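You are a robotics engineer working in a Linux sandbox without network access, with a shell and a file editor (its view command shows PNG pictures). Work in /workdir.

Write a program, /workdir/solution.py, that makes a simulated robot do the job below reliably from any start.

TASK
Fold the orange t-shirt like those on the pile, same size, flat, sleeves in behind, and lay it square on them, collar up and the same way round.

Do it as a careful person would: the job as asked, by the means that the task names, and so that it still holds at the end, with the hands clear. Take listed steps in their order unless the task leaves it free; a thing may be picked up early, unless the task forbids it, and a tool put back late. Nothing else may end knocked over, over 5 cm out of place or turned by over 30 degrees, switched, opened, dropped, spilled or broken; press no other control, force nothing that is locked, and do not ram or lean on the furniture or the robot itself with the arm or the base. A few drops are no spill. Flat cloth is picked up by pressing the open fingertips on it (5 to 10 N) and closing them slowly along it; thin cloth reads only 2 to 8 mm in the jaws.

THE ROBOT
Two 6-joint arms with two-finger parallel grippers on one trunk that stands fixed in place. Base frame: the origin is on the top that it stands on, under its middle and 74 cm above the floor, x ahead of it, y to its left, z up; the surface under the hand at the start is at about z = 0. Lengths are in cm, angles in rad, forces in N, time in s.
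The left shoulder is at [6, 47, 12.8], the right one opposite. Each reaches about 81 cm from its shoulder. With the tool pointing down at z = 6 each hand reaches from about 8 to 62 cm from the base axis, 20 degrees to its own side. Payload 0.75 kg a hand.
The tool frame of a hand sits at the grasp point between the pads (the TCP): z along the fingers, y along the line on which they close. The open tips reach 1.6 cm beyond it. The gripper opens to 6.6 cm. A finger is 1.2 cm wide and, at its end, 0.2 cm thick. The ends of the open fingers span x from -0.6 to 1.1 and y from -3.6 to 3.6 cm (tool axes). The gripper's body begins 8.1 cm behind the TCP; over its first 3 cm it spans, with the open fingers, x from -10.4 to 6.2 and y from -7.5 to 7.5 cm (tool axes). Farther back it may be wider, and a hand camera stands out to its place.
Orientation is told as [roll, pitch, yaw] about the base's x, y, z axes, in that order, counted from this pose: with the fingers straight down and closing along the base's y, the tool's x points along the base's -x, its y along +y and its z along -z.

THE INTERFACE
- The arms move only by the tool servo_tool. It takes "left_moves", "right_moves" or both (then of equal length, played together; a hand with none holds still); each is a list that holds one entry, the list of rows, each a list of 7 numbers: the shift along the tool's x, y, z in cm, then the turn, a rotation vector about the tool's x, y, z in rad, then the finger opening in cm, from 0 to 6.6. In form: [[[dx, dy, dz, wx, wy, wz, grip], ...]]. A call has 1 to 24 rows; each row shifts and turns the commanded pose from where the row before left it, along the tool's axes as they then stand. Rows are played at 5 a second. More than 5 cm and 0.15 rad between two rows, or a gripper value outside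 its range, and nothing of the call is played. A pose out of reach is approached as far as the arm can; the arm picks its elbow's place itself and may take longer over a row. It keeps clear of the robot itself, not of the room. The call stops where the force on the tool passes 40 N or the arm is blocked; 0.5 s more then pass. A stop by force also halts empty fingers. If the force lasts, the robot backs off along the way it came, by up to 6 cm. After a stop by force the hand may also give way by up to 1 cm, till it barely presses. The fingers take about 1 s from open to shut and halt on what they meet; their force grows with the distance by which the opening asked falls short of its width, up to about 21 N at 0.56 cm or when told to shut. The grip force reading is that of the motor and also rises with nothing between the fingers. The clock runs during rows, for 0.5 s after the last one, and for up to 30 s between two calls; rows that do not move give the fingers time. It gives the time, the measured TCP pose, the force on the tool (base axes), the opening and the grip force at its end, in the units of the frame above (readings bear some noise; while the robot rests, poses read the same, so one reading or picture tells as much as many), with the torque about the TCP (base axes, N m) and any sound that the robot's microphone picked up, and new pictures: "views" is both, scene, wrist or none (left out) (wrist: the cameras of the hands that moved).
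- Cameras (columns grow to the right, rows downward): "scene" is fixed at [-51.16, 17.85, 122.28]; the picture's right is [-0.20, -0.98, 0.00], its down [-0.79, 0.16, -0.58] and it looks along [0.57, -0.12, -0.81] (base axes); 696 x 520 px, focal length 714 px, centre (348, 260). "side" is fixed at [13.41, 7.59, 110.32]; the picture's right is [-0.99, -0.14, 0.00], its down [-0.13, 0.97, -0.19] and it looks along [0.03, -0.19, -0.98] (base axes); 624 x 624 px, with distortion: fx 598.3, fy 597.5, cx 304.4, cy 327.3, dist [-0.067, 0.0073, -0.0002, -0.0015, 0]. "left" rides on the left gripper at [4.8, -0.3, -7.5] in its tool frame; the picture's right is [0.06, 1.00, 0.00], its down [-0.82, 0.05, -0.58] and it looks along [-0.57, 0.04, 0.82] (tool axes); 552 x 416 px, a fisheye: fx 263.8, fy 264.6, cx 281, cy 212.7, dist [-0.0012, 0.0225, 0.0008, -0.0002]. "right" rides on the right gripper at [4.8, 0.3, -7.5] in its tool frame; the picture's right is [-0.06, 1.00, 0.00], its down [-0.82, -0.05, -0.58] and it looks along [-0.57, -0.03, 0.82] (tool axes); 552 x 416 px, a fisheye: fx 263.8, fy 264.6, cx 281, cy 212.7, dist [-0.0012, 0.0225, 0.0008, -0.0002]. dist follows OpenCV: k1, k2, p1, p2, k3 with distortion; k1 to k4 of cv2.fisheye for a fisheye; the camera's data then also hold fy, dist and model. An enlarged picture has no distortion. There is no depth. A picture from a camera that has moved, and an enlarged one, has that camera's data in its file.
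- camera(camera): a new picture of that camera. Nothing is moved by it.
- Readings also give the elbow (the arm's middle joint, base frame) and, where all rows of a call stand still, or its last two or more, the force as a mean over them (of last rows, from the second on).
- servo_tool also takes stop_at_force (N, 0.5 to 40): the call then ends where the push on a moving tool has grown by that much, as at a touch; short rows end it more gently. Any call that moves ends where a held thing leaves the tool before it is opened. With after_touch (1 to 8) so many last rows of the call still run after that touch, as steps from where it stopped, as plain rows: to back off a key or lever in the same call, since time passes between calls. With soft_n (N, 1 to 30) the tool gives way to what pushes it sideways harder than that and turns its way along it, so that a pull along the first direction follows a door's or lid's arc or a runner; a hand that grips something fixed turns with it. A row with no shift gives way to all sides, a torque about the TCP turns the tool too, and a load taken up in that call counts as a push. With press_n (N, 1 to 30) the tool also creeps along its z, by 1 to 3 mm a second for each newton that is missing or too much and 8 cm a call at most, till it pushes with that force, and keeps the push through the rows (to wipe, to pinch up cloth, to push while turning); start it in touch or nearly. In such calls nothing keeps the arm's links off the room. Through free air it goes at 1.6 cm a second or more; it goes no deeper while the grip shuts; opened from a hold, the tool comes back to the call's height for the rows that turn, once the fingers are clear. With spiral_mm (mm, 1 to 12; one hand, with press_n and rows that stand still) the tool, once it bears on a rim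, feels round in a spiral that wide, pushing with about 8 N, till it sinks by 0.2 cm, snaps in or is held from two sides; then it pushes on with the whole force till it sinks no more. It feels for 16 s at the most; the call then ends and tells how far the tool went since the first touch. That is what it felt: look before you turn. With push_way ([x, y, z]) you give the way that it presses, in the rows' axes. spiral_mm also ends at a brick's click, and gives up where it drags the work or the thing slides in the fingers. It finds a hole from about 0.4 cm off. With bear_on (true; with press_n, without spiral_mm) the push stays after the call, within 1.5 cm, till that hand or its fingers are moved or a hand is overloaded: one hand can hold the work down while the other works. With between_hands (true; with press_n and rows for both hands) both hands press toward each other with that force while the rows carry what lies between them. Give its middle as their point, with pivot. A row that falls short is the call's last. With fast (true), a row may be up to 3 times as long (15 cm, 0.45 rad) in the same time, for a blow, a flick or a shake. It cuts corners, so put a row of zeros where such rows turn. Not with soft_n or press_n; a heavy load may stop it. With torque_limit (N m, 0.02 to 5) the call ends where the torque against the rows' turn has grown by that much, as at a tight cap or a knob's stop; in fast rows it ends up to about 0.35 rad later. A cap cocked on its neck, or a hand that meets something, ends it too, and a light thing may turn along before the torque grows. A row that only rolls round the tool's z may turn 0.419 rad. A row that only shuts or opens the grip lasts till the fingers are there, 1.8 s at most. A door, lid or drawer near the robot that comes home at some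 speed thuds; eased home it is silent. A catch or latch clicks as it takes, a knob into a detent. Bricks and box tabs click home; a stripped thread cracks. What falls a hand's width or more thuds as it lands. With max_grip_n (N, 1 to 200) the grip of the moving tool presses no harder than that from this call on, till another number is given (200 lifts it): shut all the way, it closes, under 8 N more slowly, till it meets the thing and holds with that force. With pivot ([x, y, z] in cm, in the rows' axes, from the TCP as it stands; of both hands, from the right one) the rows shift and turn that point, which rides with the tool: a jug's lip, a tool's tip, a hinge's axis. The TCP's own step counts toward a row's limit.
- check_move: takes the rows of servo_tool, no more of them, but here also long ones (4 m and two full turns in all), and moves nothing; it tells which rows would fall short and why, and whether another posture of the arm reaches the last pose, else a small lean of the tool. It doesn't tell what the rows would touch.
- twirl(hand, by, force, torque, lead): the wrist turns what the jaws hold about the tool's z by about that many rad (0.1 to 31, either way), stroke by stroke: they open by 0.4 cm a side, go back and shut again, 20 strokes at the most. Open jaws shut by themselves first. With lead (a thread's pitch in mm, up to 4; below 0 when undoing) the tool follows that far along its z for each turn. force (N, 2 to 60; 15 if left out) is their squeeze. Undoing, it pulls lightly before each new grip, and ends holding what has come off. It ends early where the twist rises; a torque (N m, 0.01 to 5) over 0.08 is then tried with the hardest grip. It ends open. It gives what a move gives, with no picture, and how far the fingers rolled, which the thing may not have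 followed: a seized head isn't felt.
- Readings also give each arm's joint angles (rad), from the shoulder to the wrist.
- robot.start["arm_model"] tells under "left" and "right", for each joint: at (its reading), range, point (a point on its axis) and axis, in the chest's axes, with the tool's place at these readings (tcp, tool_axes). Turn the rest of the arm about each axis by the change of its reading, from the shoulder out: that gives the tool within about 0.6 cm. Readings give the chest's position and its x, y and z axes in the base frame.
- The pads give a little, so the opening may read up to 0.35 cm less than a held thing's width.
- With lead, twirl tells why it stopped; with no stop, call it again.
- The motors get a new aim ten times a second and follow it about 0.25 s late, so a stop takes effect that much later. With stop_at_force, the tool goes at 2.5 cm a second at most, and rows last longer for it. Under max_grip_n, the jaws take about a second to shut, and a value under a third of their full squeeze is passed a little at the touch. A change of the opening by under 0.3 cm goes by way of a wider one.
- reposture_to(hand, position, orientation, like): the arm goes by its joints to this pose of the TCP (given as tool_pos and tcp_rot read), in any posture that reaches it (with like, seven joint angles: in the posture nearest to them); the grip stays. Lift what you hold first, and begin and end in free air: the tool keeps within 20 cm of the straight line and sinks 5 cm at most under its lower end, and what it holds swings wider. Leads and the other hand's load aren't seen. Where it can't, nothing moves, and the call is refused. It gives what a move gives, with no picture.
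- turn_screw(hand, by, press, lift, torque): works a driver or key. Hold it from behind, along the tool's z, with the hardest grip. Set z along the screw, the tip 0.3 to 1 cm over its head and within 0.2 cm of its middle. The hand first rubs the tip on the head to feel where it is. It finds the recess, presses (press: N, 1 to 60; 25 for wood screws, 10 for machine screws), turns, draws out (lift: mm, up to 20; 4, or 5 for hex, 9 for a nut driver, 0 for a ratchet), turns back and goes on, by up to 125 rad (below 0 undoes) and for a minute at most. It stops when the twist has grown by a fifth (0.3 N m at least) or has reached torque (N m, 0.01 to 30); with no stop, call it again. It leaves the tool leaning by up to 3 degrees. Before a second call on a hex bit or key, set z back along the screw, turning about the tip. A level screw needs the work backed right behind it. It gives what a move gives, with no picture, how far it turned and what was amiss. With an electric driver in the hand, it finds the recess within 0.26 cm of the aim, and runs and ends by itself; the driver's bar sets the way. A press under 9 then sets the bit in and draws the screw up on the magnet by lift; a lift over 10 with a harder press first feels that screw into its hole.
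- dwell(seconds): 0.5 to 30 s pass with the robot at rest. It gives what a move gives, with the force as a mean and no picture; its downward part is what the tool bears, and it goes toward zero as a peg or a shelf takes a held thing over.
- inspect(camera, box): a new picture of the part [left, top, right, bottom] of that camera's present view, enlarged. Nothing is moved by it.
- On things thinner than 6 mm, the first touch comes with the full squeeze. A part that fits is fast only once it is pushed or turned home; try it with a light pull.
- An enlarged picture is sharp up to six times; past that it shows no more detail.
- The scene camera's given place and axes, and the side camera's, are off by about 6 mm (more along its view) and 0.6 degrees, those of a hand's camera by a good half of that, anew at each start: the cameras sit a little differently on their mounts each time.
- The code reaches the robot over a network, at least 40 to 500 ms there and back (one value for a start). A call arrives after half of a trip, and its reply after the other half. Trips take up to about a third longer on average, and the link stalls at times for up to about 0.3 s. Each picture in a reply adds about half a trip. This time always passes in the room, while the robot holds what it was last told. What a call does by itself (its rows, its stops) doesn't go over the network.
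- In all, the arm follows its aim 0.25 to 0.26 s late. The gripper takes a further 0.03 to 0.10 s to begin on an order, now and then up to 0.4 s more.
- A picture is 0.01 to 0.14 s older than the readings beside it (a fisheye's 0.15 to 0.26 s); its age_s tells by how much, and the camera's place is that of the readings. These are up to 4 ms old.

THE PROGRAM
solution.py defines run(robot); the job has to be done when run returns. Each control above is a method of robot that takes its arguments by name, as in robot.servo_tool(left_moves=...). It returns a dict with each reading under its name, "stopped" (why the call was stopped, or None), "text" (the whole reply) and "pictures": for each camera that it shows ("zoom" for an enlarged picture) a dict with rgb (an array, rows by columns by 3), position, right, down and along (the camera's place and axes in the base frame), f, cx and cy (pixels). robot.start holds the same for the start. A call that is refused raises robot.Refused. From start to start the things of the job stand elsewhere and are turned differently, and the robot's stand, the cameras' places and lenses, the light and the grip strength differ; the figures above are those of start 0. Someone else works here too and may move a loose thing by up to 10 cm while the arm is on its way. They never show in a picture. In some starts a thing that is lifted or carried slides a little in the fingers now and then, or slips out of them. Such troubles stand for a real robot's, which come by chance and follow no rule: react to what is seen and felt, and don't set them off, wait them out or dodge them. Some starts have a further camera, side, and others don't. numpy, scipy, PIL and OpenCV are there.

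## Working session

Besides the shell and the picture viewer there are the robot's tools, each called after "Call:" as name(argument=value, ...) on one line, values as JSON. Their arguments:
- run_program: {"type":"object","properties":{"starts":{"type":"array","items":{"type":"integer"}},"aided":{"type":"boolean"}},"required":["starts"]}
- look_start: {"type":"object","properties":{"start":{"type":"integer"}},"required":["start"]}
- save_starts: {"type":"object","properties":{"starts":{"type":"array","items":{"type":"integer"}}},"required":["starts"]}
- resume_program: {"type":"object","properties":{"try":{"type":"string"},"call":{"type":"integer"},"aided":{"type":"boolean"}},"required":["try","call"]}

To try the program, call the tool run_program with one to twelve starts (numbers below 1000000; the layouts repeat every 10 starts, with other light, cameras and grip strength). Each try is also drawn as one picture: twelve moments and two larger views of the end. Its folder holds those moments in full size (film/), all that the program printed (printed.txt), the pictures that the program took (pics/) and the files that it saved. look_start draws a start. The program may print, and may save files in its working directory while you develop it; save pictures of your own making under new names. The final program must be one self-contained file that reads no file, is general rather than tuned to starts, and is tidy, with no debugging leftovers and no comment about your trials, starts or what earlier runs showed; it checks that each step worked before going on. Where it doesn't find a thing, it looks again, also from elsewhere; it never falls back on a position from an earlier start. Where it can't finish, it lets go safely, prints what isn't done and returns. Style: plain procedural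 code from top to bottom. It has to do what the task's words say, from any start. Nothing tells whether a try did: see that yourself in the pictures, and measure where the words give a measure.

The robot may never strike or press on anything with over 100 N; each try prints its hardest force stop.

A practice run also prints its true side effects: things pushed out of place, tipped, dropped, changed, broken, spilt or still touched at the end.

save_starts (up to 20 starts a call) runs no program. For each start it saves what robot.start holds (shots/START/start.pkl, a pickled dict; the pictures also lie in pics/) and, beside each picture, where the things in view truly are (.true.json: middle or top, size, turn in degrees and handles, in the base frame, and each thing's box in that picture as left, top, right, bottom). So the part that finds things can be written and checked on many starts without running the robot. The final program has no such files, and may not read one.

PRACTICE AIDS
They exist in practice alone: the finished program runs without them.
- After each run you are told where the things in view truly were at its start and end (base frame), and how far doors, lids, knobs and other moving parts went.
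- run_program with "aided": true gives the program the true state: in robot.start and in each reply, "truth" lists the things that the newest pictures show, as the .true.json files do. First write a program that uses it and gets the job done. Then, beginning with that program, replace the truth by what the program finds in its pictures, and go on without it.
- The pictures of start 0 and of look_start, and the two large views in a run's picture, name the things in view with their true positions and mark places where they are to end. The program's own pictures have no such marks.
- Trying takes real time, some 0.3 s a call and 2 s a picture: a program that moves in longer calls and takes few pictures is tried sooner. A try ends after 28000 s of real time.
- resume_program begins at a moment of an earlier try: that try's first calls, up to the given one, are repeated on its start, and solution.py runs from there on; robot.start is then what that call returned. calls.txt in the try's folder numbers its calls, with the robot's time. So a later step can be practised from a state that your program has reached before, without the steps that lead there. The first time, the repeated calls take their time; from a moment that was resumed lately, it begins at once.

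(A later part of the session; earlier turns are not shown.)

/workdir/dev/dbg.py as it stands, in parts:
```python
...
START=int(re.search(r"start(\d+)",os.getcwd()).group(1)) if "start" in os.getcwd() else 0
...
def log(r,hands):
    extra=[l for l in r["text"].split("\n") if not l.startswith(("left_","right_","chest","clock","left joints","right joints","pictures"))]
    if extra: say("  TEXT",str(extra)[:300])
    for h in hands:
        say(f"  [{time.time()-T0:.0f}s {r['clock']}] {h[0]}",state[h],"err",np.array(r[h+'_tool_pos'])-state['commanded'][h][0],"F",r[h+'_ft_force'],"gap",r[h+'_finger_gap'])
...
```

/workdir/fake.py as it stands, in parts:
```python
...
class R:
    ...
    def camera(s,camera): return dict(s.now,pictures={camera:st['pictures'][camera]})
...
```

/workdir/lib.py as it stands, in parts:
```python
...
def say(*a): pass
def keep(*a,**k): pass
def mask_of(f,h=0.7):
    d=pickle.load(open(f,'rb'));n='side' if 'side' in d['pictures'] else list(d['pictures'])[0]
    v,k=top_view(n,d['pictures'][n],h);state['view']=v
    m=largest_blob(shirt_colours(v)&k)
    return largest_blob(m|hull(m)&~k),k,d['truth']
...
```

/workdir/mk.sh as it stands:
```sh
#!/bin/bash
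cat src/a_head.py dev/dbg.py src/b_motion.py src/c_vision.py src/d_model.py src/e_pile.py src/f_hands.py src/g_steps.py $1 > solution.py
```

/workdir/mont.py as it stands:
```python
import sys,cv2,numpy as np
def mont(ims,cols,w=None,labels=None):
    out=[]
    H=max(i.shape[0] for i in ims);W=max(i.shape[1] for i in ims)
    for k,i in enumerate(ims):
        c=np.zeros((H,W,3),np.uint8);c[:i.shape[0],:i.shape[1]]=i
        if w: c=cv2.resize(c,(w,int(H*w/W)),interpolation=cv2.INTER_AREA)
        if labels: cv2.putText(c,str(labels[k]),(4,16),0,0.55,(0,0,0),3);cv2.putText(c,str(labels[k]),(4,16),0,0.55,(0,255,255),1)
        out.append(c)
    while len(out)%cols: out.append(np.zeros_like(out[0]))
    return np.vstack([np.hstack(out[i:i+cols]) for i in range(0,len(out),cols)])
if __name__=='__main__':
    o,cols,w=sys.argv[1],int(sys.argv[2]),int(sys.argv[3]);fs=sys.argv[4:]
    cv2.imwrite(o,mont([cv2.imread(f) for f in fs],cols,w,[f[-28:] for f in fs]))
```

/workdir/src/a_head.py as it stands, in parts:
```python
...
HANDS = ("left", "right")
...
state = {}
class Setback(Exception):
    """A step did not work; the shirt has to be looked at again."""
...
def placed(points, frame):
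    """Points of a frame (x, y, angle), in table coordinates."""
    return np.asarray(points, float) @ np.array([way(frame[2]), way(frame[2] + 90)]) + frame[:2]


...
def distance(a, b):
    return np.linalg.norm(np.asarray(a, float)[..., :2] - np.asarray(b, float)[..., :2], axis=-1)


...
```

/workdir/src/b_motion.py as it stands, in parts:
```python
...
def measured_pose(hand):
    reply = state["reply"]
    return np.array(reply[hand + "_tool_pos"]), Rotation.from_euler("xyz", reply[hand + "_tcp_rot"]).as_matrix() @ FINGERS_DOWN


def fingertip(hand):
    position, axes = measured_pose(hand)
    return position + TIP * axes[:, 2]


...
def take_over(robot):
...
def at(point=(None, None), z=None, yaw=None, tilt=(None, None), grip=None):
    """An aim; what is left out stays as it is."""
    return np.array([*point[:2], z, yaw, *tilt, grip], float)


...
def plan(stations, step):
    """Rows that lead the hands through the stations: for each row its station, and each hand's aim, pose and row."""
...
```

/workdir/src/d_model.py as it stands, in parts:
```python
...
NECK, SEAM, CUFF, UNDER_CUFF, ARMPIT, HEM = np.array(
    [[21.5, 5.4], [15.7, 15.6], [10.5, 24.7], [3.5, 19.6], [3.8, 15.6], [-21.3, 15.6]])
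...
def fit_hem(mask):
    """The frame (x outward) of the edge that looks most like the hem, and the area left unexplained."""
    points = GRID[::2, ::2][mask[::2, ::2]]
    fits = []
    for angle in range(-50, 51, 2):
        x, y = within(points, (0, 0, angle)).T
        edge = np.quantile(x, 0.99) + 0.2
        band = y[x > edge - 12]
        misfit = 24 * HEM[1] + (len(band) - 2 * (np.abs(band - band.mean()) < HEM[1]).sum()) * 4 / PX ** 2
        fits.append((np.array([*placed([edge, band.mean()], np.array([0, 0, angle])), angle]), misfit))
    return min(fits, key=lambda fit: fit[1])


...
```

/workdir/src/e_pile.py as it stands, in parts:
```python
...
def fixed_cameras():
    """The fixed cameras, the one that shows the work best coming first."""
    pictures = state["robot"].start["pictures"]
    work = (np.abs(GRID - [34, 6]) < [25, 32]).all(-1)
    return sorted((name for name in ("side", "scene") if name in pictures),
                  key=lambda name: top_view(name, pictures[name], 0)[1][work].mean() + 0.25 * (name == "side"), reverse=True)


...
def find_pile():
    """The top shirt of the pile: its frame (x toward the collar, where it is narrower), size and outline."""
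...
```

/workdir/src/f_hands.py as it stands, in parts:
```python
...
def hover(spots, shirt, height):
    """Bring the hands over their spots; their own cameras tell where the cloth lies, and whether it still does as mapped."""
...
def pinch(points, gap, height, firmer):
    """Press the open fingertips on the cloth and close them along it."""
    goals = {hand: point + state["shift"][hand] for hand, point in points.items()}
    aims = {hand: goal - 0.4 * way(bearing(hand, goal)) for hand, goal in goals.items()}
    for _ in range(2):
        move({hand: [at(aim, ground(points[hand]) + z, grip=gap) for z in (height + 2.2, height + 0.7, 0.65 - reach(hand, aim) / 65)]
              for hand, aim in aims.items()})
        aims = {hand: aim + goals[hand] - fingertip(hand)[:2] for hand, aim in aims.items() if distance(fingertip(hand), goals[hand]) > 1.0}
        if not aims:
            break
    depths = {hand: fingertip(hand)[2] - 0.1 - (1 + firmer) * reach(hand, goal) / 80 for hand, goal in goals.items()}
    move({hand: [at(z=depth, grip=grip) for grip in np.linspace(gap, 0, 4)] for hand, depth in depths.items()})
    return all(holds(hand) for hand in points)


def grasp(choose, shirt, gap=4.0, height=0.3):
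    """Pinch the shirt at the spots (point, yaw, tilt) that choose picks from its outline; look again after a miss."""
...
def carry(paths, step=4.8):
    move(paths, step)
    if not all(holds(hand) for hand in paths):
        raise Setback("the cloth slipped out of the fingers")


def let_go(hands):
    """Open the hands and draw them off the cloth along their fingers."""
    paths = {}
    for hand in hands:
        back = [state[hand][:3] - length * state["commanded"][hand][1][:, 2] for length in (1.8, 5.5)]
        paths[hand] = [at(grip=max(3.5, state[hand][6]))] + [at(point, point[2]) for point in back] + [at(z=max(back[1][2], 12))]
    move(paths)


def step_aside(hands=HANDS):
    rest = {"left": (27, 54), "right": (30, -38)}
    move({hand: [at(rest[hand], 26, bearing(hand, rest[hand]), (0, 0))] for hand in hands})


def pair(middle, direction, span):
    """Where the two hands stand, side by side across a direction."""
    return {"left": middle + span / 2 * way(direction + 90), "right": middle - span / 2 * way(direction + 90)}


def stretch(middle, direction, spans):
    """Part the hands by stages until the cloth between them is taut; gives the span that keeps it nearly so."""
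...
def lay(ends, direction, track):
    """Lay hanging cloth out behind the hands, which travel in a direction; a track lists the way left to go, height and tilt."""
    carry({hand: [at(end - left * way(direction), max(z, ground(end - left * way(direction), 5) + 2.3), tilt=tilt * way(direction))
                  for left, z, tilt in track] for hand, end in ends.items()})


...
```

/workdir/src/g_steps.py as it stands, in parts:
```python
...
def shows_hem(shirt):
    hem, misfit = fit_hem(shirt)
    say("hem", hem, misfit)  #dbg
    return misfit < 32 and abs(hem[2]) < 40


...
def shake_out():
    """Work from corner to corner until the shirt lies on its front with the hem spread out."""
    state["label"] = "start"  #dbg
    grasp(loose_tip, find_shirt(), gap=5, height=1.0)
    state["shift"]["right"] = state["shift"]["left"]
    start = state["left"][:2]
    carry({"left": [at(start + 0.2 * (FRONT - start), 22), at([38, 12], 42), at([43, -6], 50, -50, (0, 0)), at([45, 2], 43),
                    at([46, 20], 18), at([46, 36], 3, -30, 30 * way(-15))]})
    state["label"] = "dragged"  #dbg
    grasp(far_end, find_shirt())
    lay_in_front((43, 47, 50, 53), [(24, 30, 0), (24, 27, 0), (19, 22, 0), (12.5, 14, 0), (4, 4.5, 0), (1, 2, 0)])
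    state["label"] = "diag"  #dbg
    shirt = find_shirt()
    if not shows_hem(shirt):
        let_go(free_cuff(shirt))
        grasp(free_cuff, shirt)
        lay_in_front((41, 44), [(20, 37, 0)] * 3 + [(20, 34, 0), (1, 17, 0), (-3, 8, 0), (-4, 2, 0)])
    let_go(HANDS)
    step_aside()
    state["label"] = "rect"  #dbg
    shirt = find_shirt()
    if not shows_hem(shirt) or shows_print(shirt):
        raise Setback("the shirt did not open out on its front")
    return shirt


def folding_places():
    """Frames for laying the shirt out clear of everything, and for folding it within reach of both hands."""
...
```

```bash
cd /workdir && tail -42 runs/011_start2/log.txt | head -16 | cut -c1-330; tail -8 runs/011_start8/calls.txt | cut -c1-400; grep -h TEXT runs/01[01]_start*/log.txt | cut -c1-230 | sort | uniq -c | sort -rn | head -30
```

```text
pile [18.0, -14.1, -5.0] 21.9 17.9
  [1762s 201.9] l [36.1, 28.8, 14.1, -75.9, -7.5, -17.9, 5.7] err [-0.0, 0.6, -0.8] F [-5.5, 2.6, -0.9] gap 5.8
  [1762s 201.9] r [31.3, -8.4, 14.1, 54.1, 7.5, 17.9, 5.7] err [-0.1, -0.6, -0.9] F [-4.4, -5.9, -1.1] gap 5.6
  [1768s 204.6] l [39.7, 18.9, 5.5, -112.8, -10.5, -24.9, 6.6] err [0.6, 0.4, -0.1] F [0.3, -0.8, 1.5] gap 6.6
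  [1768s 204.6] r [31.8, 3.2, 5.5, 67.2, 10.5, 24.9, 6.6] err [0.3, -0.6, -0.7] F [-0.5, 1.2, 2.7] gap 6.4
#27 hover [[53.8, 7.7, 1.6], [47.7, 1.0, 1.6], [44.6, 1.7, 1.1], [48.4, 11.6, 1.7]] [50.7, 2.0, 3.0] 0.3 4.6
shift left [0.8, 0.8] mismatch 1.8 of 123.1
shift right [0.6, 0.6] mismatch 1.6 of 118.8
  [1774s 206.0] l [39.0, 19.0, -0.0, -112.8, -10.5, -24.9, 5.0] err [0.7, 0.3, 0.6] F [-2.1, 3.2, 15.2] gap 5.1
  [1774s 206.0] r [31.8, 2.6, -0.2, 67.2, 10.5, 24.9, 5.0] err [0.4, 0.3, 0.9] F [-1.4, -1.6, 13.2] gap 5.0
  [1885s 217.4] l [39.0, 19.0, -0.1, -112.8, -10.5, -24.9, 0.0] err [-0.3, 0.6, 0.5] F [-13.7, 13.7, 25.6] gap 0.0
  [1885s 217.4] r [31.8, 2.6, -0.1, 67.2, 10.5, 24.9, 0.0] err [1.4, -0.1, 0.8] F [2.0, 0.4, 12.7] gap 0.7
  TEXT ["right hand out of reach, approached as far as the arm can: row 1 (row 1: the arm can't take that pose from this posture; short by 0.0 cm and 0.052 rad)"]
  [1907s 219.4] l [40.0, 21.3, 12.0, -112.8, -10.5, -24.9, 3.5] err [-1.3, -1.7, -11.5] F [-1.9, 0.6, 0.7] gap 3.5
  [1907s 219.4] r [30.8, 0.3, 12.0, 67.2, 10.5, 24.9, 3.5] err [2.3, 2.2, -11.3] F [-0.5, -0.8, 0.2] gap 3.5
  [1934s 224.8] l [30.2, 45.8, 22.5, -14.4, -2.6, -6.2, 3.5] err [-0.6, -2.3, -12.5] F [5.8, -0.7, 1.0] gap 3.5
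72 167.1 s inspect
73 170.8 s servo_tool
74 172.2 s servo_tool
75 178.9 s servo_tool
76 181.1 s servo_tool
77 184.1 s servo_tool
78 184.2 s camera
79 187.1 s servo_tool
      2   TEXT ['stopped in row 3 (right hand): the held thing left the tool; the commanded pose is now the measured one']
      2   TEXT ['stopped in row 3 (left hand): the held thing left the tool; the commanded pose is now the measured one']
      1   TEXT ['stops so far: 1, the hardest at 40 N', 'stopped in row 4 (left hand): the force on the tool passed its limit at 40 N (the readings are from after the stop); the commanded pose is now the measured one']
      1   TEXT ['stops so far: 1, the hardest at 40 N', 'stopped in row 11 (right hand): the force on the tool passed its limit at 40 N (the readings are from after the stop); the commanded pose is now the measured one']
      1   TEXT ['stops so far: 1, the hardest at 40 N', 'stopped in row 1 (left hand): the force on the tool passed its limit at 40 N (the readings are from after the stop); the commanded pose is now the measured one']
      1   TEXT ['stopped in row 5 (right hand): the held thing left the tool; the commanded pose is now the measured one']
      1   TEXT ['stopped in row 4 (left hand): the held thing left the tool; the commanded pose is now the measured one']
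      1   TEXT ['stopped in row 1 (right hand): the held thing left the tool; the commanded pose is now the measured one']
      1   TEXT ["right hand out of reach, approached as far as the arm can: row 3 (row 3: the arm would meet the robot's body; short by 0.9 cm and 0.0 rad)"]
      1   TEXT ["right hand out of reach, approached as far as the arm can: row 1 (row 1: the arm can't take that pose from this posture; short by 0.0 cm and 0.07 rad)"]
      1   TEXT ["right hand out of reach, approached as far as the arm can: row 1 (row 1: the arm can't take that pose from this posture; short by 0.0 cm and 0.052 rad)"]
```

View /workdir/runs/011_start8/film/11_187s.png

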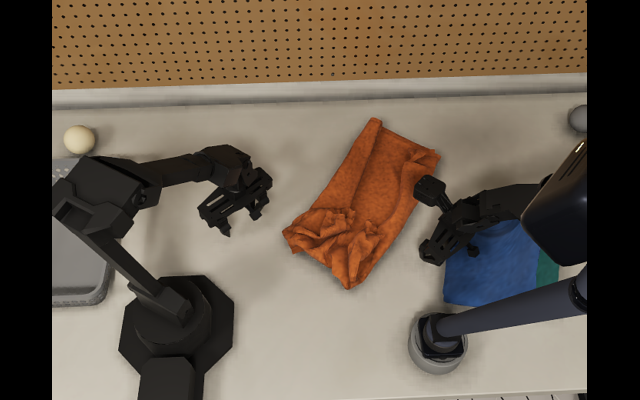

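```bash
cd /workdir && python -c "
import pickle,glob
for f in ['runs/011_start2/s27_hover.pkl','runs/011_start8/s23_hover.pkl','runs/011_start8/s24_more.pkl','runs/011_start2/s28_more.pkl']+sorted(glob.glob('runs/011_start5/*hover.pkl')):
    d=pickle.load(open(f,'rb'))['reply']
    print(f,d['left_joint angles'],d['right_joint angles'])
d=pickle.load(open('shots/0/start.pkl','rb'));print(d['arm_model']['right'])
print(pickle.load(open('runs/011_start2/s27_hover.pkl','rb'))['reply']['text'])
"; tail -33 runs/011_start8/log.txt | head -8 | cut -c1-200; cat runs/011_start5/calls.txt | awk '{d=$2-p; p=$2; printf "%s:%.1f ", $1,d}'
```

```text
runs/011_start2/s27_hover.pkl [0.461, 0.351, 0.0, 1.716, 0.518, 1.1, -1.754] [1.077, 0.482, 0.0, 1.518, 0.037, 0.682, -0.122]
runs/011_start8/s23_hover.pkl [0.887, -0.058, 0.0, 2.222, -0.012, 0.972, 1.88] [1.543, 0.668, 0.0, 1.244, -0.386, 0.822, 0.759]
#23 hover [[54.2, 3.8, 1.7], [44.7, -3.2, 2.4], [24.0, 10.5, 2.0], [27.1, 16.6, 3.4]] [18.3, 20.7, 0.5] 0.5 4.6
shift left [-0.2, -1.0] mismatch 2.9 of 117.1
shift right [-2.0, -0.2] mismatch 2.9 of 117.1
  [1569s 172.2] l [24.8, 26.0, 0.2, 56.3, 0.0, 0.0, 4.0] err [0.4, -0.4, 0.1] F [-3.0, 0.2, 13.9] gap 4.0
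  [1569s 172.2] r [11.5, 13.5, -0.3, 56.3, 16.6, 25.0, 4.0] err [0.2, 0.1, 0.8] F [-1.6, -11.9, 20.9] gap 3.8
  [1626s 178.9] l [24.8, 26.0, -0.1, 56.3, 0.0, 0.0, 0.0] err [1.0, -0.7, 0.4] F [1.1, -2.8, 17.0] gap 0.4
  [1626s 178.9] r [11.5, 13.5, -0.3, 56.3, 16.6, 25.0, 0.0] err [-1.4, 1.0, 0.8] F [-3.5, 3.8, 10.6] gap 0.0
  TEXT ["right hand out of reach, approached as far as the arm can: row 1 (row 1: the arm can't take that pose from this posture; short by 0.0 cm and 0.07 rad)"]
1:1.4 2:0.3 3:0.4 4:0.4 5:3.4 6:1.4 7:7.0 8:5.5 9:4.6 10:0.2 11:3.3 12:1.4 13:7.0 14:2.8 15:0.8 16:0.9 17:1.0 18:3.4 19:0.2 20:2.1 21:2.5 22:1.5 23:1.8 24:4.2 25:0.8 26:0.8 27:4.5 28:1.9 29:2.5 30:0.1 31:3.7 32:1.6 33:7.3 34:4.9 35:0.9 36:0.9 37:5.6 38:0.9 39:2.9 40:2.4 41:0.2 42:3.5 43:1.4 44:7.2 45:2.1 46:1.8 47:2.7 48:0.2 49:0.3 50:2.7 51:0.1 52:2.2 53:2.4 54:0.2 55:0.3 56:3.9 57:1.4 58:11.3 59:2.4 60:2.2 61:2.8 62:0.2 63:2.6 64:1.5 65:2.8 66:3.1 67:0.1 68:2.2 69:2.4 70:0.2 71:3.3 72:1.4 73:2.3 74:3.1 75:2.4 76:0.2 77:3.2 78:1.4 79:2.3 80:2.4 81:2.1 82:2.6 83:0.2 84:0.3 85:4.0 86:1.6 87:7.1 88:4.5 89:0.1 90:2.4 91:1.7 92:3.2 93:0.2 94:0.3 95:0.2 96:0.4 97:4.8 98:1.6 99:6.6 100:2.7 101:0.1 102:4.9 103:2.7 104:3.6 105:0.2 106:0.2 107:0.3 Traceback (most recent call last):
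  File "<string>", line 5, in <module>
    print(f,d['left_joint angles'],d['right_joint angles'])
            ~^^^^^^^^^^^^^^^^^^^^^
KeyError: 'left_joint angles'
```

```bash
cd /workdir && cp -r src old/src_011 && python - <<'E'
import re
def sub(f,a,b):
    s=open(f).read(); assert s.count(a)==1,(f,a,s.count(a)); open(f,'w').write(s.replace(a,b))
sub('src/b_motion.py','''        stopped_in = re.search(r"row (\\d+)", reply["stopped"] or "")
        done = int(np.clip(int(stopped_in.group(1)) if stopped_in else 24, 1, len(planned)))
        station, reached, _ = planned[done - 1]
        planned = planned[done:]
        for hand in paths:
            state[hand], state["commanded"][hand] = reached[hand][0].copy(), reached[hand][1]
        log(reply, paths)  #dbg
        if reply["stopped"]:
            stops += 1
            for hand in paths:
                state[hand][:3], state["commanded"][hand] = fingertip(hand), measured_pose(hand)
            if stops > 2 or "left the tool" not in reply["stopped"]:
                raise Setback(reply["stopped"])
            planned = plan(stations[[s is station for s in stations].index(True):], step)
''','''        halted = [hand for hand in paths if reply["stopped"] or re.search(f"(^|{hand} hand )out of reach", reply["text"], re.M)]
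        last_row = re.search(r"row (\\d+)", reply["stopped"] or reply["text"]) if halted else None
        done = int(np.clip(int(last_row.group(1)) if last_row else 24, 1, len(planned)))
        station, reached, _ = planned[done - 1]
        planned = planned[done:]
        for hand in paths:
            state[hand], state["commanded"][hand] = reached[hand][0].copy(), reached[hand][1]
        log(reply, paths)  #dbg
        for hand in paths:
            if hand in halted or np.linalg.norm(fingertip(hand) - state[hand][:3]) > 6:
                state[hand][:3], state["commanded"][hand] = fingertip(hand), measured_pose(hand)
        if halted:
            stops += 1
            if stops > 2 or "left the tool" not in (reply["stopped"] or "left the tool"):
                raise Setback(reply["stopped"] or "a hand could not reach its place")
            planned = plan(stations[[s is station for s in stations].index(True):], step)
''')
sub('src/d_model.py','''        band = y[x > edge - 12]
        misfit = 24 * HEM[1]''','''        band = y[x > edge - 8]
        misfit = 16 * HEM[1]''')
sub('src/f_hands.py','''[at(z=depth, grip=grip) for grip in np.linspace(gap, 0, 4)] for hand, depth in depths.items()})''',
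'''[at(z=depth + 0.1 * (part - 0.5), grip=gap * part) for part in (1, 0.85, 0.7, 0.55, 0.4, 0.25, 0.1, 0, 0)]
          for hand, depth in depths.items()})''')
sub('src/f_hands.py','''paths[hand] = [at(grip=max(3.5, state[hand][6]))] +''','''paths[hand] = [at(z=max(state[hand][2], fingertip(hand)[2])), at(grip=max(3.5, state[hand][6]))] +''')
sub('src/g_steps.py','''[(20, 37, 0)] * 3 + [(20, 34, 0), (1, 17, 0), (-3, 8, 0), (-4, 2, 0)]''','''[(24, 35, 0)] * 3 + [(23, 33, 0), (5, 17, 0), (1, 8, 0), (0, 2, 0)]''')
E
cat lib.py; cat > t.py <<'E'
from lib import *
import glob
for f in sorted(glob.glob('runs/01[01]_start*/*_rect.pkl'))+sorted(glob.glob('runs/01[01]_start*/*_diag.pkl')):
    m=mask_of(f); print(f[5:-4],[np.round(x,0).tolist() for x in fit_hem(m)],end=' | ')
E
python t.py
```

```text
import pickle,glob,sys,os,time
for f in 'a_head b_motion c_vision d_model e_pile'.split(): exec(open(f'/workdir/src/{f}.py').read())
def say(*a): pass
def keep(*a,**k): pass
def mask_of(f,h=0.7):
    d=pickle.load(open(f,'rb'));n='side' if 'side' in d['pictures'] else list(d['pictures'])[0]
    v,k=top_view(n,d['pictures'][n],h);state['view']=v
    m=largest_blob(shirt_colours(v)&k)
    return largest_blob(m|hull(m)&~k),k,d['truth']
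BLUE=np.array([(21.4,-9.1,26),(22.7,-12.1,31),(18.6,-14,-5),(20,-15.9,-19),(16.3,-16,-5),(18.5,-3.3,4),(19.9,-13.7,5),(22.3,-2.6,11),(17,-17.8,-19),(20.3,-12.7,-10)])Traceback (most recent call last):
  File "/workdir/t.py", line 4, in <module>
    m=mask_of(f); print(f[5:-4],[np.round(x,0).tolist() for x in fit_hem(m)],end=' | ')
                                                                 ~~~~~~~^^^
  File "<string>", line 34, in fit_hem
TypeError: tuple indices must be integers or slices, not tuple
```

```bash
cd /workdir && cat > t.py <<'E'
from lib import *
for k in ('rect','diag'):
  print(k)
  for f in sorted(glob.glob(f'runs/01[01]_start*/*_{k}.pkl')):
    m=mask_of(f)[0]; h,e=fit_hem(m); print(f[7:16].replace('_start',':'),int(h[2]),int(e),end=' | ')
E
python t.py
cat > dev/e8.py <<'E'
def run(robot):
    try:
        take_over(robot); step_aside()
        state["cameras"] = fixed_cameras(); say(state["cameras"])
        state["label"] = "pile"; state["pile"] = find_pile()
        for attempt in range(2):
            try: shirt = shake_out(); break
            except Setback as e:
                say("SETBACK", e); let_go(HANDS); step_aside()
        place, second = folding_places(); say("places", place, second)
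        state["place"], state["second"] = place, second
        back = place[2] - 180
        grasp(hem_corners, shirt)
        span = distance(fingertip("left"), fingertip("right"))
        middle = placed([0, 0], place)
        carry({hand: [at(state[hand][:2] - (10, 0), 16), at(state[hand][:2] - (14, 0), 40), at(point, 47, back + 90, (0, 0))]
               for hand, point in pair(middle, back, span).items()})
        span = max(stretch(middle, back, (28.5, 30)), span); say("span", span)
        ends = pair(placed([-20, 0], place), back, span)
        keep("hang", robot.camera(camera="scene"))
        for k, v in enumerate(["AACB", "CBAC", "BCCA"][START % 3]):
            say("variant", v)
            if k: lay(ends, back, [(3, 4.5, 25), (20, 24, 0), (22, 45, 0)] + [(22, 45, 0)] * 4)
            if v == "A": lay(ends, back, [(21, 43, 0), (32, 33, 0), (44, 22, 0), (44, 22, 0), (44, 22, 0)])
            if v == "B": lay(ends, back, [(21, 42, 0), (28, 36, 0), (44, 31, 0), (44, 31, 0)])
            if v != "C": keep("dip" + v, robot.camera(camera="side"))
            lay(ends, back, ([(u, 46, 0) for u in (23, 27, 31, 35, 39, 42, 43.5)] if v == "C" else []) + [(44, 45, 0)] * 4)
            keep("up" + v, robot.camera(camera="scene"))
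            lay(ends, back, [(44, 43, 0), (36, 37, 0), (20, 22.5, 0), (3, 4.5, 25), (0, 2, 25)])
            keep("lay" + v, robot.camera(camera="side"), place=place)
        let_go(HANDS)
    except Exception: say(traceback.format_exc())
E
./mk.sh dev/e8.py; for n in 0 3 5 7 8; do python fake.py $n; grep -E 'CLOSE|FAR|Trace|Error|places' /tmp/f/x_start$n/log.txt | sort | uniq -c | head -5; done
```

```text
rect
0:1/ 18 6 | 0:2/ 14 8 | 0:22 14 2 | 0:23 20 6 | 0:3/ 20 8 | 0:4/ 10 3 | 0:5/ 18 4 | 0:6/ 20 6 | 0:7/ 16 13 | 0:8/ 8 9 | 0:9/ 14 4 | 1:0/ -2 28 | 1:1/ 6 8 | 1:11 6 6 | 1:16 8 15 | 1:2/ 10 12 | 1:3/ 2 27 | 1:4/ 0 3 | 1:5/ 6 5 | 1:6/ 4 13 | 1:7/ 8 4 | 1:8/ 6 10 | 1:9/ 4 16 | diag
0:0/ 14 37 | 0:1/ 10 41 | 0:2/ 14 40 | 0:22 4 44 | 0:23 16 32 | 0:3/ 16 41 | 0:4/ 34 41 | 0:5/ 10 39 | 0:6/ 18 32 | 0:7/ 16 41 | 0:8/ 8 46 | 0:9/ 14 40 | 1:0/ 24 45 | 1:1/ 14 40 | 1:11 50 27 | 1:16 50 38 | 1:2/ 34 36 | 1:3/ 6 54 | 1:4/ 8 38 | 1:5/ 14 35 | 1:6/ 8 36 | 1:7/ 18 38 | 1:8/ 30 42 | 1:9/ 40 35 | ok 106.0 s cpu 1.367159578
      1 places [31.0, 18.5, 154.0] [31.0, 18.5, 154.0]
ok 110.6 s cpu 1.3606950860000002
      1 places [30.5, 13.0, 146.0] [30.5, 13.0, 146.0]
ok 107.0 s cpu 1.6869055029999998
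      1 places [32.0, 23.0, 148.0] [32.5, 18.0, 158.0]
ok 106.6 s cpu 1.399276041
      1 places [32.5, 25.5, 150.0] [32.5, 18.5, 158.0]
ok 109.4 s cpu 1.4882862329999997
      1 places [31.5, 12.0, 142.0] [31.5, 12.0, 142.0]
```

```bash
cd /workdir && sed -i 's/return misfit < 32 and abs/return misfit < 22 and abs/' src/g_steps.py && ./mk.sh dev/e8.py
```

```text
(no output)
```

Call:
run_program(starts=[0,1,2,3,4,5,6,7,8,9,22,23], aided=true)

```text
start 0: the program ran to its end; ended at 135 s after 62 calls; force stops 0; side effects: none; picture: runs/012_start0/film.png
truly, at the start (base frame, cm): orange t-shirt middle [11.1, 21.4, 2.6], its own corners (two of the hem, then the upper outer ends) [[12.9, 20.7, 0.1], [9.5, 26.5, 0.1], [7.3, 30.1, 0.5], [17.8, 14.1, 0.1]], the middle of its top edge [11.1, 32.9, 0.1], 24% lying open; wool dryer ball middle [51.4, -43.0, 3.3], turned -94.0 degrees
truly, at the end (base frame, cm): orange t-shirt middle [30.5, 19.6, 0.4], its own corners (two of the hem, then the upper outer ends) [[56.9, 23.0, 0.2], [42.6, -4.0, 0.2], [13.5, 10.6, 0.1], [28.4, 41.7, 0.5]], the middle of its top edge [12.8, 28.3, 0.2], 93% lying open; folded blue t-shirt middle [21.4, -9.1, 3.1], turned -64.0 degrees; folded teal t-shirt middle [22.1, -8.6, 1.0], turned -66.0 degrees; wool dryer ball middle [51.4, -43.0, 3.3], turned -94.0 degrees

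start 1: the program ran to its end; ended at 154 s after 61 calls; force stops 0; side effects: none; picture: runs/012_start1/film.png
truly, at the start (base frame, cm): orange t-shirt middle [11.1, 21.4, 2.6], its own corners (two of the hem, then the upper outer ends) [[12.9, 20.7, 0.1], [9.5, 26.5, 0.1], [7.3, 30.1, 0.5], [17.8, 14.1, 0.1]], the middle of its top edge [11.1, 32.9, 0.1], 24% lying open; wool dryer ball middle [51.4, -43.0, 3.3], turned -94.0 degrees; folded blue t-shirt middle [22.7, -12.1, 3.1], turned -59.0 degrees; folded teal t-shirt middle [23.3, -11.6, 1.0], turned -62.0 degrees
truly, at the end (base frame, cm): orange t-shirt middle [31.4, 17.1, 0.4], its own corners (two of the hem, then the upper outer ends) [[58.2, 22.4, 0.3], [45.7, -6.1, 1.1], [15.9, 5.9, 0.4], [28.2, 38.9, 0.8]], the middle of its top edge [13.4, 25.2, 0.2], 94% lying open; folded blue t-shirt middle [22.7, -12.1, 3.1], turned -59.0 degrees; folded teal t-shirt middle [23.3, -11.6, 1.0], turned -62.0 degrees; wool dryer ball middle [51.4, -43.0, 3.3], turned -94.0 degrees

start 2: the program ran to its end; ended at 139 s after 61 calls; force stops 0; side effects: none; picture: runs/012_start2/film.png
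truly, at the start (base frame, cm): orange t-shirt middle [11.1, 21.4, 2.6], its own corners (two of the hem, then the upper outer ends) [[12.9, 20.7, 0.1], [9.5, 26.5, 0.1], [7.3, 30.1, 0.5], [17.8, 14.1, 0.1]], the middle of its top edge [11.1, 32.9, 0.1], 24% lying open; wool dryer ball middle [51.4, -43.0, 3.3], turned -94.0 degrees; shirt basket middle [25.4, 72.0, 3.8], turned 0.0 degrees; folded blue t-shirt middle [18.6, -14.0, 3.1], turned -95.0 degrees; folded teal t-shirt middle [19.6, -14.2, 1.0], turned -98.0 degrees; wool dryer ball middle [50.4, 73.0, 3.3], turned -93.0 degrees
truly, at the end (base frame, cm): orange t-shirt middle [30.9, 9.4, 1.3], its own corners (two of the hem, then the upper outer ends) [[43.6, -6.6, 0.6], [43.1, 24.3, 0.2], [29.6, 27.4, 3.1], [31.5, -12.0, 0.1]], the middle of its top edge [34.1, 11.6, 0.6], 47% lying open; shirt basket middle [25.4, 72.0, 3.8], turned 0.0 degrees; wool dryer ball middle [51.4, -43.0, 3.3], turned -94.0 degrees; folded blue t-shirt middle [16.2, -13.9, 3.1], turned -89.0 degrees; wool dryer ball middle [50.4, 73.0, 3.3], turned -93.0 degrees; folded teal t-shirt middle [17.5, -13.5, 1.0], turned -92.0 degrees

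start 3: the program ran to its end; ended at 138 s after 62 calls; force stops 0; side effects: none; picture: runs/012_start3/film.png
truly, at the start (base frame, cm): orange t-shirt middle [11.1, 21.4, 2.6], its own corners (two of the hem, then the upper outer ends) [[12.9, 20.7, 0.1], [9.5, 26.5, 0.1], [7.3, 30.1, 0.5], [17.8, 14.1, 0.1]], the middle of its top edge [11.1, 32.9, 0.1], 24% lying open; wool dryer ball middle [51.4, -43.0, 3.3], turned -94.0 degrees; folded blue t-shirt middle [20.0, -15.9, 3.1], turned -109.0 degrees; folded teal t-shirt middle [20.9, -15.7, 1.0], turned -111.0 degrees; shirt basket middle [25.4, 72.0, 3.8], turned 0.0 degrees
truly, at the end (base frame, cm): orange t-shirt middle [29.7, 12.2, 0.4], its own corners (two of the hem, then the upper outer ends) [[57.1, 13.3, 0.7], [40.5, -13.7, 1.2], [10.8, 5.9, 0.1], [29.2, 31.5, 0.1]], the middle of its top edge [13.0, 22.7, 0.2], 95% lying open; folded blue t-shirt middle [20.0, -15.9, 3.1], turned -109.0 degrees; folded teal t-shirt middle [20.9, -15.7, 1.0], turned -111.0 degrees; wool dryer ball middle [51.4, -43.0, 3.3], turned -94.0 degrees

start 4: the program ran to its end; ended at 139 s after 61 calls; force stops 0; side effects: none; picture: runs/012_start4/film.png
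truly, at the start (base frame, cm): orange t-shirt middle [11.1, 21.4, 2.6], its own corners (two of the hem, then the upper outer ends) [[12.9, 20.7, 0.1], [9.5, 26.5, 0.1], [7.3, 30.1, 0.5], [17.8, 14.1, 0.1]], the middle of its top edge [11.1, 32.9, 0.1], 24% lying open; wool dryer ball middle [51.4, -43.0, 3.3], turned -94.0 degrees; shirt basket middle [25.4, 72.0, 3.8], turned 0.0 degrees; wool dryer ball middle [50.4, 73.0, 3.3], turned -93.0 degrees; folded blue t-shirt middle [16.3, -16.0, 3.1], turned -95.0 degrees; folded teal t-shirt middle [17.3, -16.2, 1.0], turned -98.0 degrees
truly, at the end (base frame, cm): orange t-shirt middle [29.8, 11.1, 0.4], its own corners (two of the hem, then the upper outer ends) [[57.4, 12.0, 0.8], [39.5, -13.9, 0.3], [13.7, 2.2, 0.1], [30.4, 31.1, 0.1]], the middle of its top edge [13.3, 21.8, 0.2], 96% lying open; folded blue t-shirt middle [16.3, -16.0, 3.1], turned -95.0 degrees; folded teal t-shirt middle [17.3, -16.2, 1.0], turned -98.0 degrees; wool dryer ball middle [51.4, -43.0, 3.3], turned -94.0 degrees

start 5: the program ran to its end; ended at 144 s after 61 calls; force stops 0; side effects: none; picture: runs/012_start5/film.png
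truly, at the start (base frame, cm): orange t-shirt middle [11.1, 21.4, 2.6], its own corners (two of the hem, then the upper outer ends) [[12.9, 20.7, 0.1], [9.5, 26.5, 0.1], [7.3, 30.1, 0.5], [17.8, 14.1, 0.1]], the middle of its top edge [11.1, 32.9, 0.1], 24% lying open; wool dryer ball middle [51.4, -43.0, 3.3], turned -94.0 degrees; shirt basket middle [25.4, 72.0, 3.8], turned 0.0 degrees; wool dryer ball middle [50.4, 73.0, 3.3], turned -93.0 degrees
truly, at the end (base frame, cm): orange t-shirt middle [31.4, 23.2, 0.4], its own corners (two of the hem, then the upper outer ends) [[59.1, 24.7, 0.5], [42.0, -1.7, 0.6], [10.0, 9.3, 0.5], [29.8, 44.1, 0.1]], the middle of its top edge [14.7, 33.9, 0.2], 97% lying open; folded blue t-shirt middle [18.8, -3.5, 3.1], turned -85.0 degrees; folded teal t-shirt middle [20.0, -2.8, 1.0], turned -88.0 degrees

start 6: the program ran to its end; ended at 161 s after 63 calls; force stops 0; side effects: none; picture: runs/012_start6/film.png
truly, at the start (base frame, cm): orange t-shirt middle [11.1, 21.4, 2.6], its own corners (two of the hem, then the upper outer ends) [[12.9, 20.7, 0.1], [9.5, 26.5, 0.1], [7.3, 30.1, 0.5], [17.8, 14.1, 0.1]], the middle of its top edge [11.1, 32.9, 0.1], 24% lying open; wool dryer ball middle [51.4, -43.0, 3.3], turned -94.0 degrees; folded blue t-shirt middle [19.9, -13.7, 3.1], turned -85.0 degrees; folded teal t-shirt middle [21.2, -12.9, 1.0], turned -88.0 degrees
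truly, at the end (base frame, cm): orange t-shirt middle [30.4, 14.9, 0.4], its own corners (two of the hem, then the upper outer ends) [[57.0, 17.2, 0.4], [42.2, -8.5, 1.3], [14.3, 5.5, 0.1], [27.8, 35.4, 0.1]], the middle of its top edge [13.0, 23.9, 0.2], 93% lying open; folded blue t-shirt middle [19.9, -13.7, 3.1], turned -85.0 degrees; folded teal t-shirt middle [21.2, -12.9, 1.0], turned -88.0 degrees; wool dryer ball middle [51.4, -43.0, 3.3], turned -94.0 degrees

start 7: the program ran to its end; ended at 136 s after 59 calls; force stops 0; side effects: none; picture: runs/012_start7/film.png
truly, at the start (base frame, cm): orange t-shirt middle [11.1, 21.4, 2.6], its own corners (two of the hem, then the upper outer ends) [[12.9, 20.7, 0.1], [9.5, 26.5, 0.1], [7.3, 30.1, 0.5], [17.8, 14.1, 0.1]], the middle of its top edge [11.1, 32.9, 0.1], 24% lying open; wool dryer ball middle [51.4, -43.0, 3.3], turned -94.0 degrees; shirt basket middle [25.4, 72.0, 3.8], turned 0.0 degrees; wool dryer ball middle [50.4, 73.0, 3.3], turned -93.0 degrees
truly, at the end (base frame, cm): orange t-shirt middle [34.3, 6.4, 2.1], its own corners (two of the hem, then the upper outer ends) [[54.1, -3.0, 0.2], [46.2, 26.2, 0.4], [34.0, 25.4, 0.8], [31.5, -13.6, 1.2]], the middle of its top edge [33.3, 0.1, 3.9], 58% lying open; shirt basket middle [25.4, 72.0, 3.8], turned 0.0 degrees; wool dryer ball middle [51.4, -43.0, 3.3], turned -94.0 degrees; wool dryer ball middle [50.4, 73.0, 3.3], turned -93.0 degrees; folded blue t-shirt middle [20.9, -2.5, 3.1], turned -80.0 degrees

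start 8: the program ran to its end; ended at 143 s after 62 calls; force stops 0; side effects: none; picture: runs/012_start8/film.png
truly, at the start (base frame, cm): orange t-shirt middle [11.1, 21.4, 2.6], its own corners (two of the hem, then the upper outer ends) [[12.9, 20.7, 0.1], [9.5, 26.5, 0.1], [7.3, 30.1, 0.5], [17.8, 14.1, 0.1]], the middle of its top edge [11.1, 32.9, 0.1], 24% lying open; wool dryer ball middle [51.4, -43.0, 3.3], turned -94.0 degrees; shirt basket middle [25.4, 72.0, 3.8], turned 0.0 degrees; wool dryer ball middle [50.4, 73.0, 3.3], turned -93.0 degrees; folded blue t-shirt middle [17.0, -17.8, 3.1], turned -109.0 degrees; folded teal t-shirt middle [17.9, -17.6, 1.0], turned -111.0 degrees
truly, at the end (base frame, cm): orange t-shirt middle [30.5, 10.1, 0.4], its own corners (two of the hem, then the upper outer ends) [[57.6, 10.9, 0.3], [39.8, -14.5, 0.9], [13.8, 4.1, 0.1], [32.3, 31.4, 0.1]], the middle of its top edge [14.0, 20.7, 0.2], 93% lying open; folded blue t-shirt middle [17.0, -17.8, 3.1], turned -109.0 degrees; folded teal t-shirt middle [17.9, -17.6, 1.0], turned -111.0 degrees; wool dryer ball middle [51.4, -43.0, 3.3], turned -94.0 degrees

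start 9: the program ran to its end; ended at 167 s after 62 calls; force stops 0; side effects: none; picture: runs/012_start9/film.png
truly, at the start (base frame, cm): orange t-shirt middle [11.1, 21.4, 2.6], its own corners (two of the hem, then the upper outer ends) [[12.9, 20.7, 0.1], [9.5, 26.5, 0.1], [7.3, 30.1, 0.5], [17.8, 14.1, 0.1]], the middle of its top edge [11.1, 32.9, 0.1], 24% lying open; wool dryer ball middle [51.4, -43.0, 3.3], turned -94.0 degrees; folded blue t-shirt middle [20.3, -12.7, 3.1], turned -100.0 degrees; folded teal t-shirt middle [21.3, -12.9, 1.0], turned -103.0 degrees
truly, at the end (base frame, cm): orange t-shirt middle [29.4, 14.9, 0.4], its own corners (two of the hem, then the upper outer ends) [[56.1, 18.3, 0.9], [41.9, -7.7, 0.4], [12.1, 5.7, 0.1], [29.5, 39.5, 0.6]], the middle of its top edge [11.8, 23.9, 0.2], 96% lying open; folded blue t-shirt middle [20.3, -12.7, 3.1], turned -100.0 degrees; folded teal t-shirt middle [21.3, -12.9, 1.0], turned -103.0 degrees; wool dryer ball middle [51.4, -43.0, 3.3], turned -94.0 degrees

start 22: the program ran to its end; ended at 124 s after 60 calls; force stops 0; side effects: none; picture: runs/012_start22/film.png
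truly, at the start (base frame, cm): orange t-shirt middle [11.1, 21.4, 2.6], its own corners (two of the hem, then the upper outer ends) [[12.9, 20.7, 0.1], [9.5, 26.5, 0.1], [7.3, 30.1, 0.5], [17.8, 14.1, 0.1]], the middle of its top edge [11.1, 32.9, 0.1], 24% lying open; wool dryer ball middle [51.4, -43.0, 3.3], turned -94.0 degrees; shirt basket middle [25.4, 72.0, 3.8], turned 0.0 degrees; folded blue t-shirt middle [18.6, -14.0, 3.1], turned -95.0 degrees; wool dryer ball middle [50.4, 73.0, 3.3], turned -93.0 degrees; folded teal t-shirt middle [19.6, -14.2, 1.0], turned -98.0 degrees
truly, at the end (base frame, cm): orange t-shirt middle [31.1, 12.2, 0.4], its own corners (two of the hem, then the upper outer ends) [[58.6, 14.5, 1.2], [42.6, -13.1, 0.9], [14.1, 3.0, 0.1], [30.8, 34.5, 0.4]], the middle of its top edge [14.1, 22.1, 0.2], 97% lying open; folded blue t-shirt middle [18.6, -14.0, 3.1], turned -95.0 degrees; folded teal t-shirt middle [19.6, -14.2, 1.0], turned -98.0 degrees; wool dryer ball middle [51.4, -43.0, 3.3], turned -94.0 degrees

start 23: the program ran to its end; ended at 163 s after 60 calls; force stops 0; side effects: none; picture: runs/012_start23/film.png
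truly, at the start (base frame, cm): orange t-shirt middle [11.1, 21.4, 2.6], its own corners (two of the hem, then the upper outer ends) [[12.9, 20.7, 0.1], [9.5, 26.5, 0.1], [7.3, 30.1, 0.5], [17.8, 14.1, 0.1]], the middle of its top edge [11.1, 32.9, 0.1], 24% lying open; wool dryer ball middle [51.4, -43.0, 3.3], turned -94.0 degrees; shirt basket middle [25.4, 72.0, 3.8], turned 0.0 degrees; wool dryer ball middle [50.4, 73.0, 3.3], turned -93.0 degrees; folded blue t-shirt middle [20.0, -15.9, 3.1], turned -109.0 degrees; folded teal t-shirt middle [20.9, -15.7, 1.0], turned -111.0 degrees
truly, at the end (base frame, cm): orange t-shirt middle [30.1, 10.5, 0.4], its own corners (two of the hem, then the upper outer ends) [[55.9, 12.8, 1.2], [40.9, -14.4, 1.1], [9.0, 2.5, 1.9], [30.7, 28.2, 0.1]], the middle of its top edge [13.8, 21.1, 0.2], 92% lying open; folded blue t-shirt middle [19.9, -15.9, 3.1], turned -109.0 degrees; folded teal t-shirt middle [20.9, -15.7, 1.0], turned -111.0 degrees; wool dryer ball middle [51.4, -43.0, 3.3], turned -94.0 degrees
```

```bash
cd /workdir; for n in 2 7; do echo == $n; grep -v '^  \[' runs/012_start$n/log.txt | cut -c1-170 | grep -v -E '^  File|^    |hover'; done; BOX="(2,48,-10,52)" python tv.py 6 4.2 $(for n in 0 3 9 1 4 22; do ls runs/012_start$n/*_{dip,lay}?.pkl | sort; done | head -38)
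```

```text
== 2
['side', 'scene']
#00 pile [[12.9, 20.7, 0.1], [9.5, 26.5, 0.1], [7.3, 30.1, 0.5], [17.8, 14.1, 0.1]] [11.1, 32.9, 0.1] 0.2 7.3
pile [17.9, -14.0, -5.9] 21.8 18.0
#01 start [[12.9, 20.7, 0.1], [9.5, 26.5, 0.1], [7.3, 30.1, 0.5], [17.8, 14.1, 0.1]] [11.1, 32.9, 0.1] 0.2 7.3
shift left [1.0, 0.4] mismatch 4.3 of 114.6
#03 dragged [[47.2, 13.8, 0.2], [36.1, -3.4, 0.3], [38.5, 6.0, 0.1], [45.0, 36.6, 1.5]] [44.0, 20.7, 2.4] 0.3 5.0
shift right [0.4, 1.0] mismatch 1.4 of 111.6
span 45.2
#05 diag [[46.0, 6.7, 0.7], [30.1, -16.8, 5.3], [52.3, 0.7, 0.1], [30.7, 30.3, 1.3]] [46.4, 24.7, 0.2] 0.5 6.6
hem [50.0, 18.0, 30.0] 35.8
cuff [30.6, 8.9, 45.6] 37.3
cuff [30.6, 8.9, 45.6] 37.3
shift right [1.0, 1.6] mismatch 2.9 of 118.7
span 38.3
#07 rect [[41.2, 21.7, 0.2], [44.3, -6.1, 0.2], [32.9, -11.8, 0.9], [29.3, 28.8, 0.1]] [32.1, 9.8, 0.6] 0.4 5.5
hem [44.5, 8.2, 4.0] 27.8
SETBACK the shirt did not open out on its front
#08 start [[41.2, 21.7, 0.2], [44.3, -6.1, 0.2], [32.9, -11.8, 0.9], [29.3, 28.8, 0.1]] [32.1, 9.8, 0.6] 0.4 5.5
shift left [1.0, -1.2] mismatch 11.3 of 117.9
#10 more [[41.2, 21.7, 0.2], [44.3, -6.1, 0.2], [33.1, -11.7, 0.7], [29.3, 28.8, 0.1]] [32.1, 9.8, 0.6] 0.4 5.4
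shift left [0.6, -0.2] mismatch 11.1 of 116.3
#12 dragged [[43.1, 0.4, 0.3], [35.1, 17.0, 0.2], [45.9, 35.8, 3.4], [48.2, 9.7, 0.7]] [47.1, 20.8, 1.8] 0.3 4.9
shift right [1.0, 0.8] mismatch 0.8 of 114.1
span 44.5
#14 diag [[30.1, -16.6, 6.0], [38.8, 7.7, 0.1], [31.6, 28.0, 2.4], [56.3, 2.2, 0.6]] [46.5, 24.7, 0.2] 0.6 7.0
hem [49.6, 19.5, 36.0] 34.6
cuff [31.1, 9.7, 45.7] 36.5
cuff [31.1, 9.7, 45.7] 36.5
shift right [0.6, 1.4] mismatch 1.9 of 119.1
span 38.5
#16 rect [[43.6, -6.6, 0.6], [43.1, 24.3, 0.2], [29.6, 27.4, 3.1], [31.5, -12.0, 0.1]] [34.1, 11.6, 0.6] 0.5 5.5
hem [43.4, 9.3, 4.0] 10.1
SETBACK the shirt did not open out on its front
places [31.5, 14.0, 146.0] [31.5, 14.0, 146.0]
Traceback (most recent call last):
UnboundLocalError: cannot access local variable 'shirt' where it is not associated with a value

== 7
['side', 'scene']
#00 pile [[12.9, 20.7, 0.1], [9.5, 26.5, 0.1], [7.3, 30.1, 0.5], [17.8, 14.1, 0.1]] [11.1, 32.9, 0.1] 0.2 7.3
pile [21.1, -2.2, 11.0] 21.7 17.9
#01 start [[12.9, 20.7, 0.1], [9.5, 26.5, 0.1], [7.3, 30.1, 0.5], [17.8, 14.1, 0.1]] [11.1, 32.9, 0.1] 0.2 7.3
shift left [0.8, -0.2] mismatch 2.4 of 114.5
#03 dragged [[48.1, 12.4, 0.4], [36.9, -0.7, 0.2], [37.8, 8.0, 0.2], [45.0, 36.8, 1.6]] [42.8, 24.5, 1.4] 0.3 5.2
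shift right [0.4, 0.6] mismatch 2.2 of 101.8
span 44.3
#05 diag [[44.8, 5.7, 0.6], [31.5, -15.3, 5.1], [51.7, 1.3, 0.1], [30.5, 29.4, 1.6]] [45.9, 24.7, 0.2] 0.5 7.0
#06 more [[44.8, 5.7, 0.6], [31.5, -15.3, 5.0], [51.7, 1.3, 0.1], [30.5, 29.4, 1.6]] [45.9, 24.7, 0.2] 0.5 7.0
hem [51.4, 15.6, 20.0] 37.4
cuff [30.8, 9.3, 47.0] 26.4
cuff [30.8, 9.3, 47.0] 26.4
shift right [1.6, 1.2] mismatch 5.5 of 117.0
span 38.9
#08 rect [[41.2, 22.0, 0.1], [44.4, -4.0, 0.1], [30.8, -11.1, 0.5], [28.6, 27.3, 0.1]] [33.3, 9.5, 0.8] 0.5 6.9
hem [45.0, 9.8, 4.0] 22.6
SETBACK the shirt did not open out on its front
#09 start [[41.2, 22.0, 0.1], [44.4, -4.0, 0.1], [30.8, -11.1, 0.5], [28.6, 27.3, 0.1]] [33.3, 9.5, 0.8] 0.5 6.9
shift left [0.6, -0.2] mismatch 4.8 of 113.5
#11 dragged [[49.3, 20.8, 0.2], [47.4, 36.1, 1.4], [40.2, 7.6, 5.5], [35.9, -0.3, 0.1]] [47.5, 2.8, 0.2] 0.4 5.9
shift right [-0.2, 0.6] mismatch 3.5 of 102.7
span 44.7
#13 diag [[46.9, 15.6, 0.2], [32.4, 28.4, 0.8], [53.9, 14.3, 0.8], [33.4, -16.9, 0.6]] [41.5, -8.8, 0.7] 0.5 8.0
#14 more [[46.9, 15.6, 0.2], [32.4, 28.4, 0.8], [53.9, 14.3, 0.8], [33.4, -16.9, 0.6]] [41.5, -8.8, 0.7] 0.5 8.0
hem [43.9, 21.2, 50.0] 53.6
cuff [28.7, 9.3, -53.9] 32.3
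cuff [28.7, 9.3, -53.9] 32.3
shift left [0.2, -0.6] mismatch 1.6 of 115.8
span 38.1
#16 rect [[54.1, -3.0, 0.2], [46.2, 26.2, 0.4], [34.0, 25.4, 0.8], [31.5, -13.6, 1.2]] [33.3, 0.1, 3.9] 0.6 8.4
hem [49.9, 12.4, 14.0] 3.0
SETBACK the shirt did not open out on its front
places [32.5, 25.5, 150.0] [32.5, 18.5, 158.0]
Traceback (most recent call last):
UnboundLocalError: cannot access local variable 'shirt' where it is not associated with a value
```

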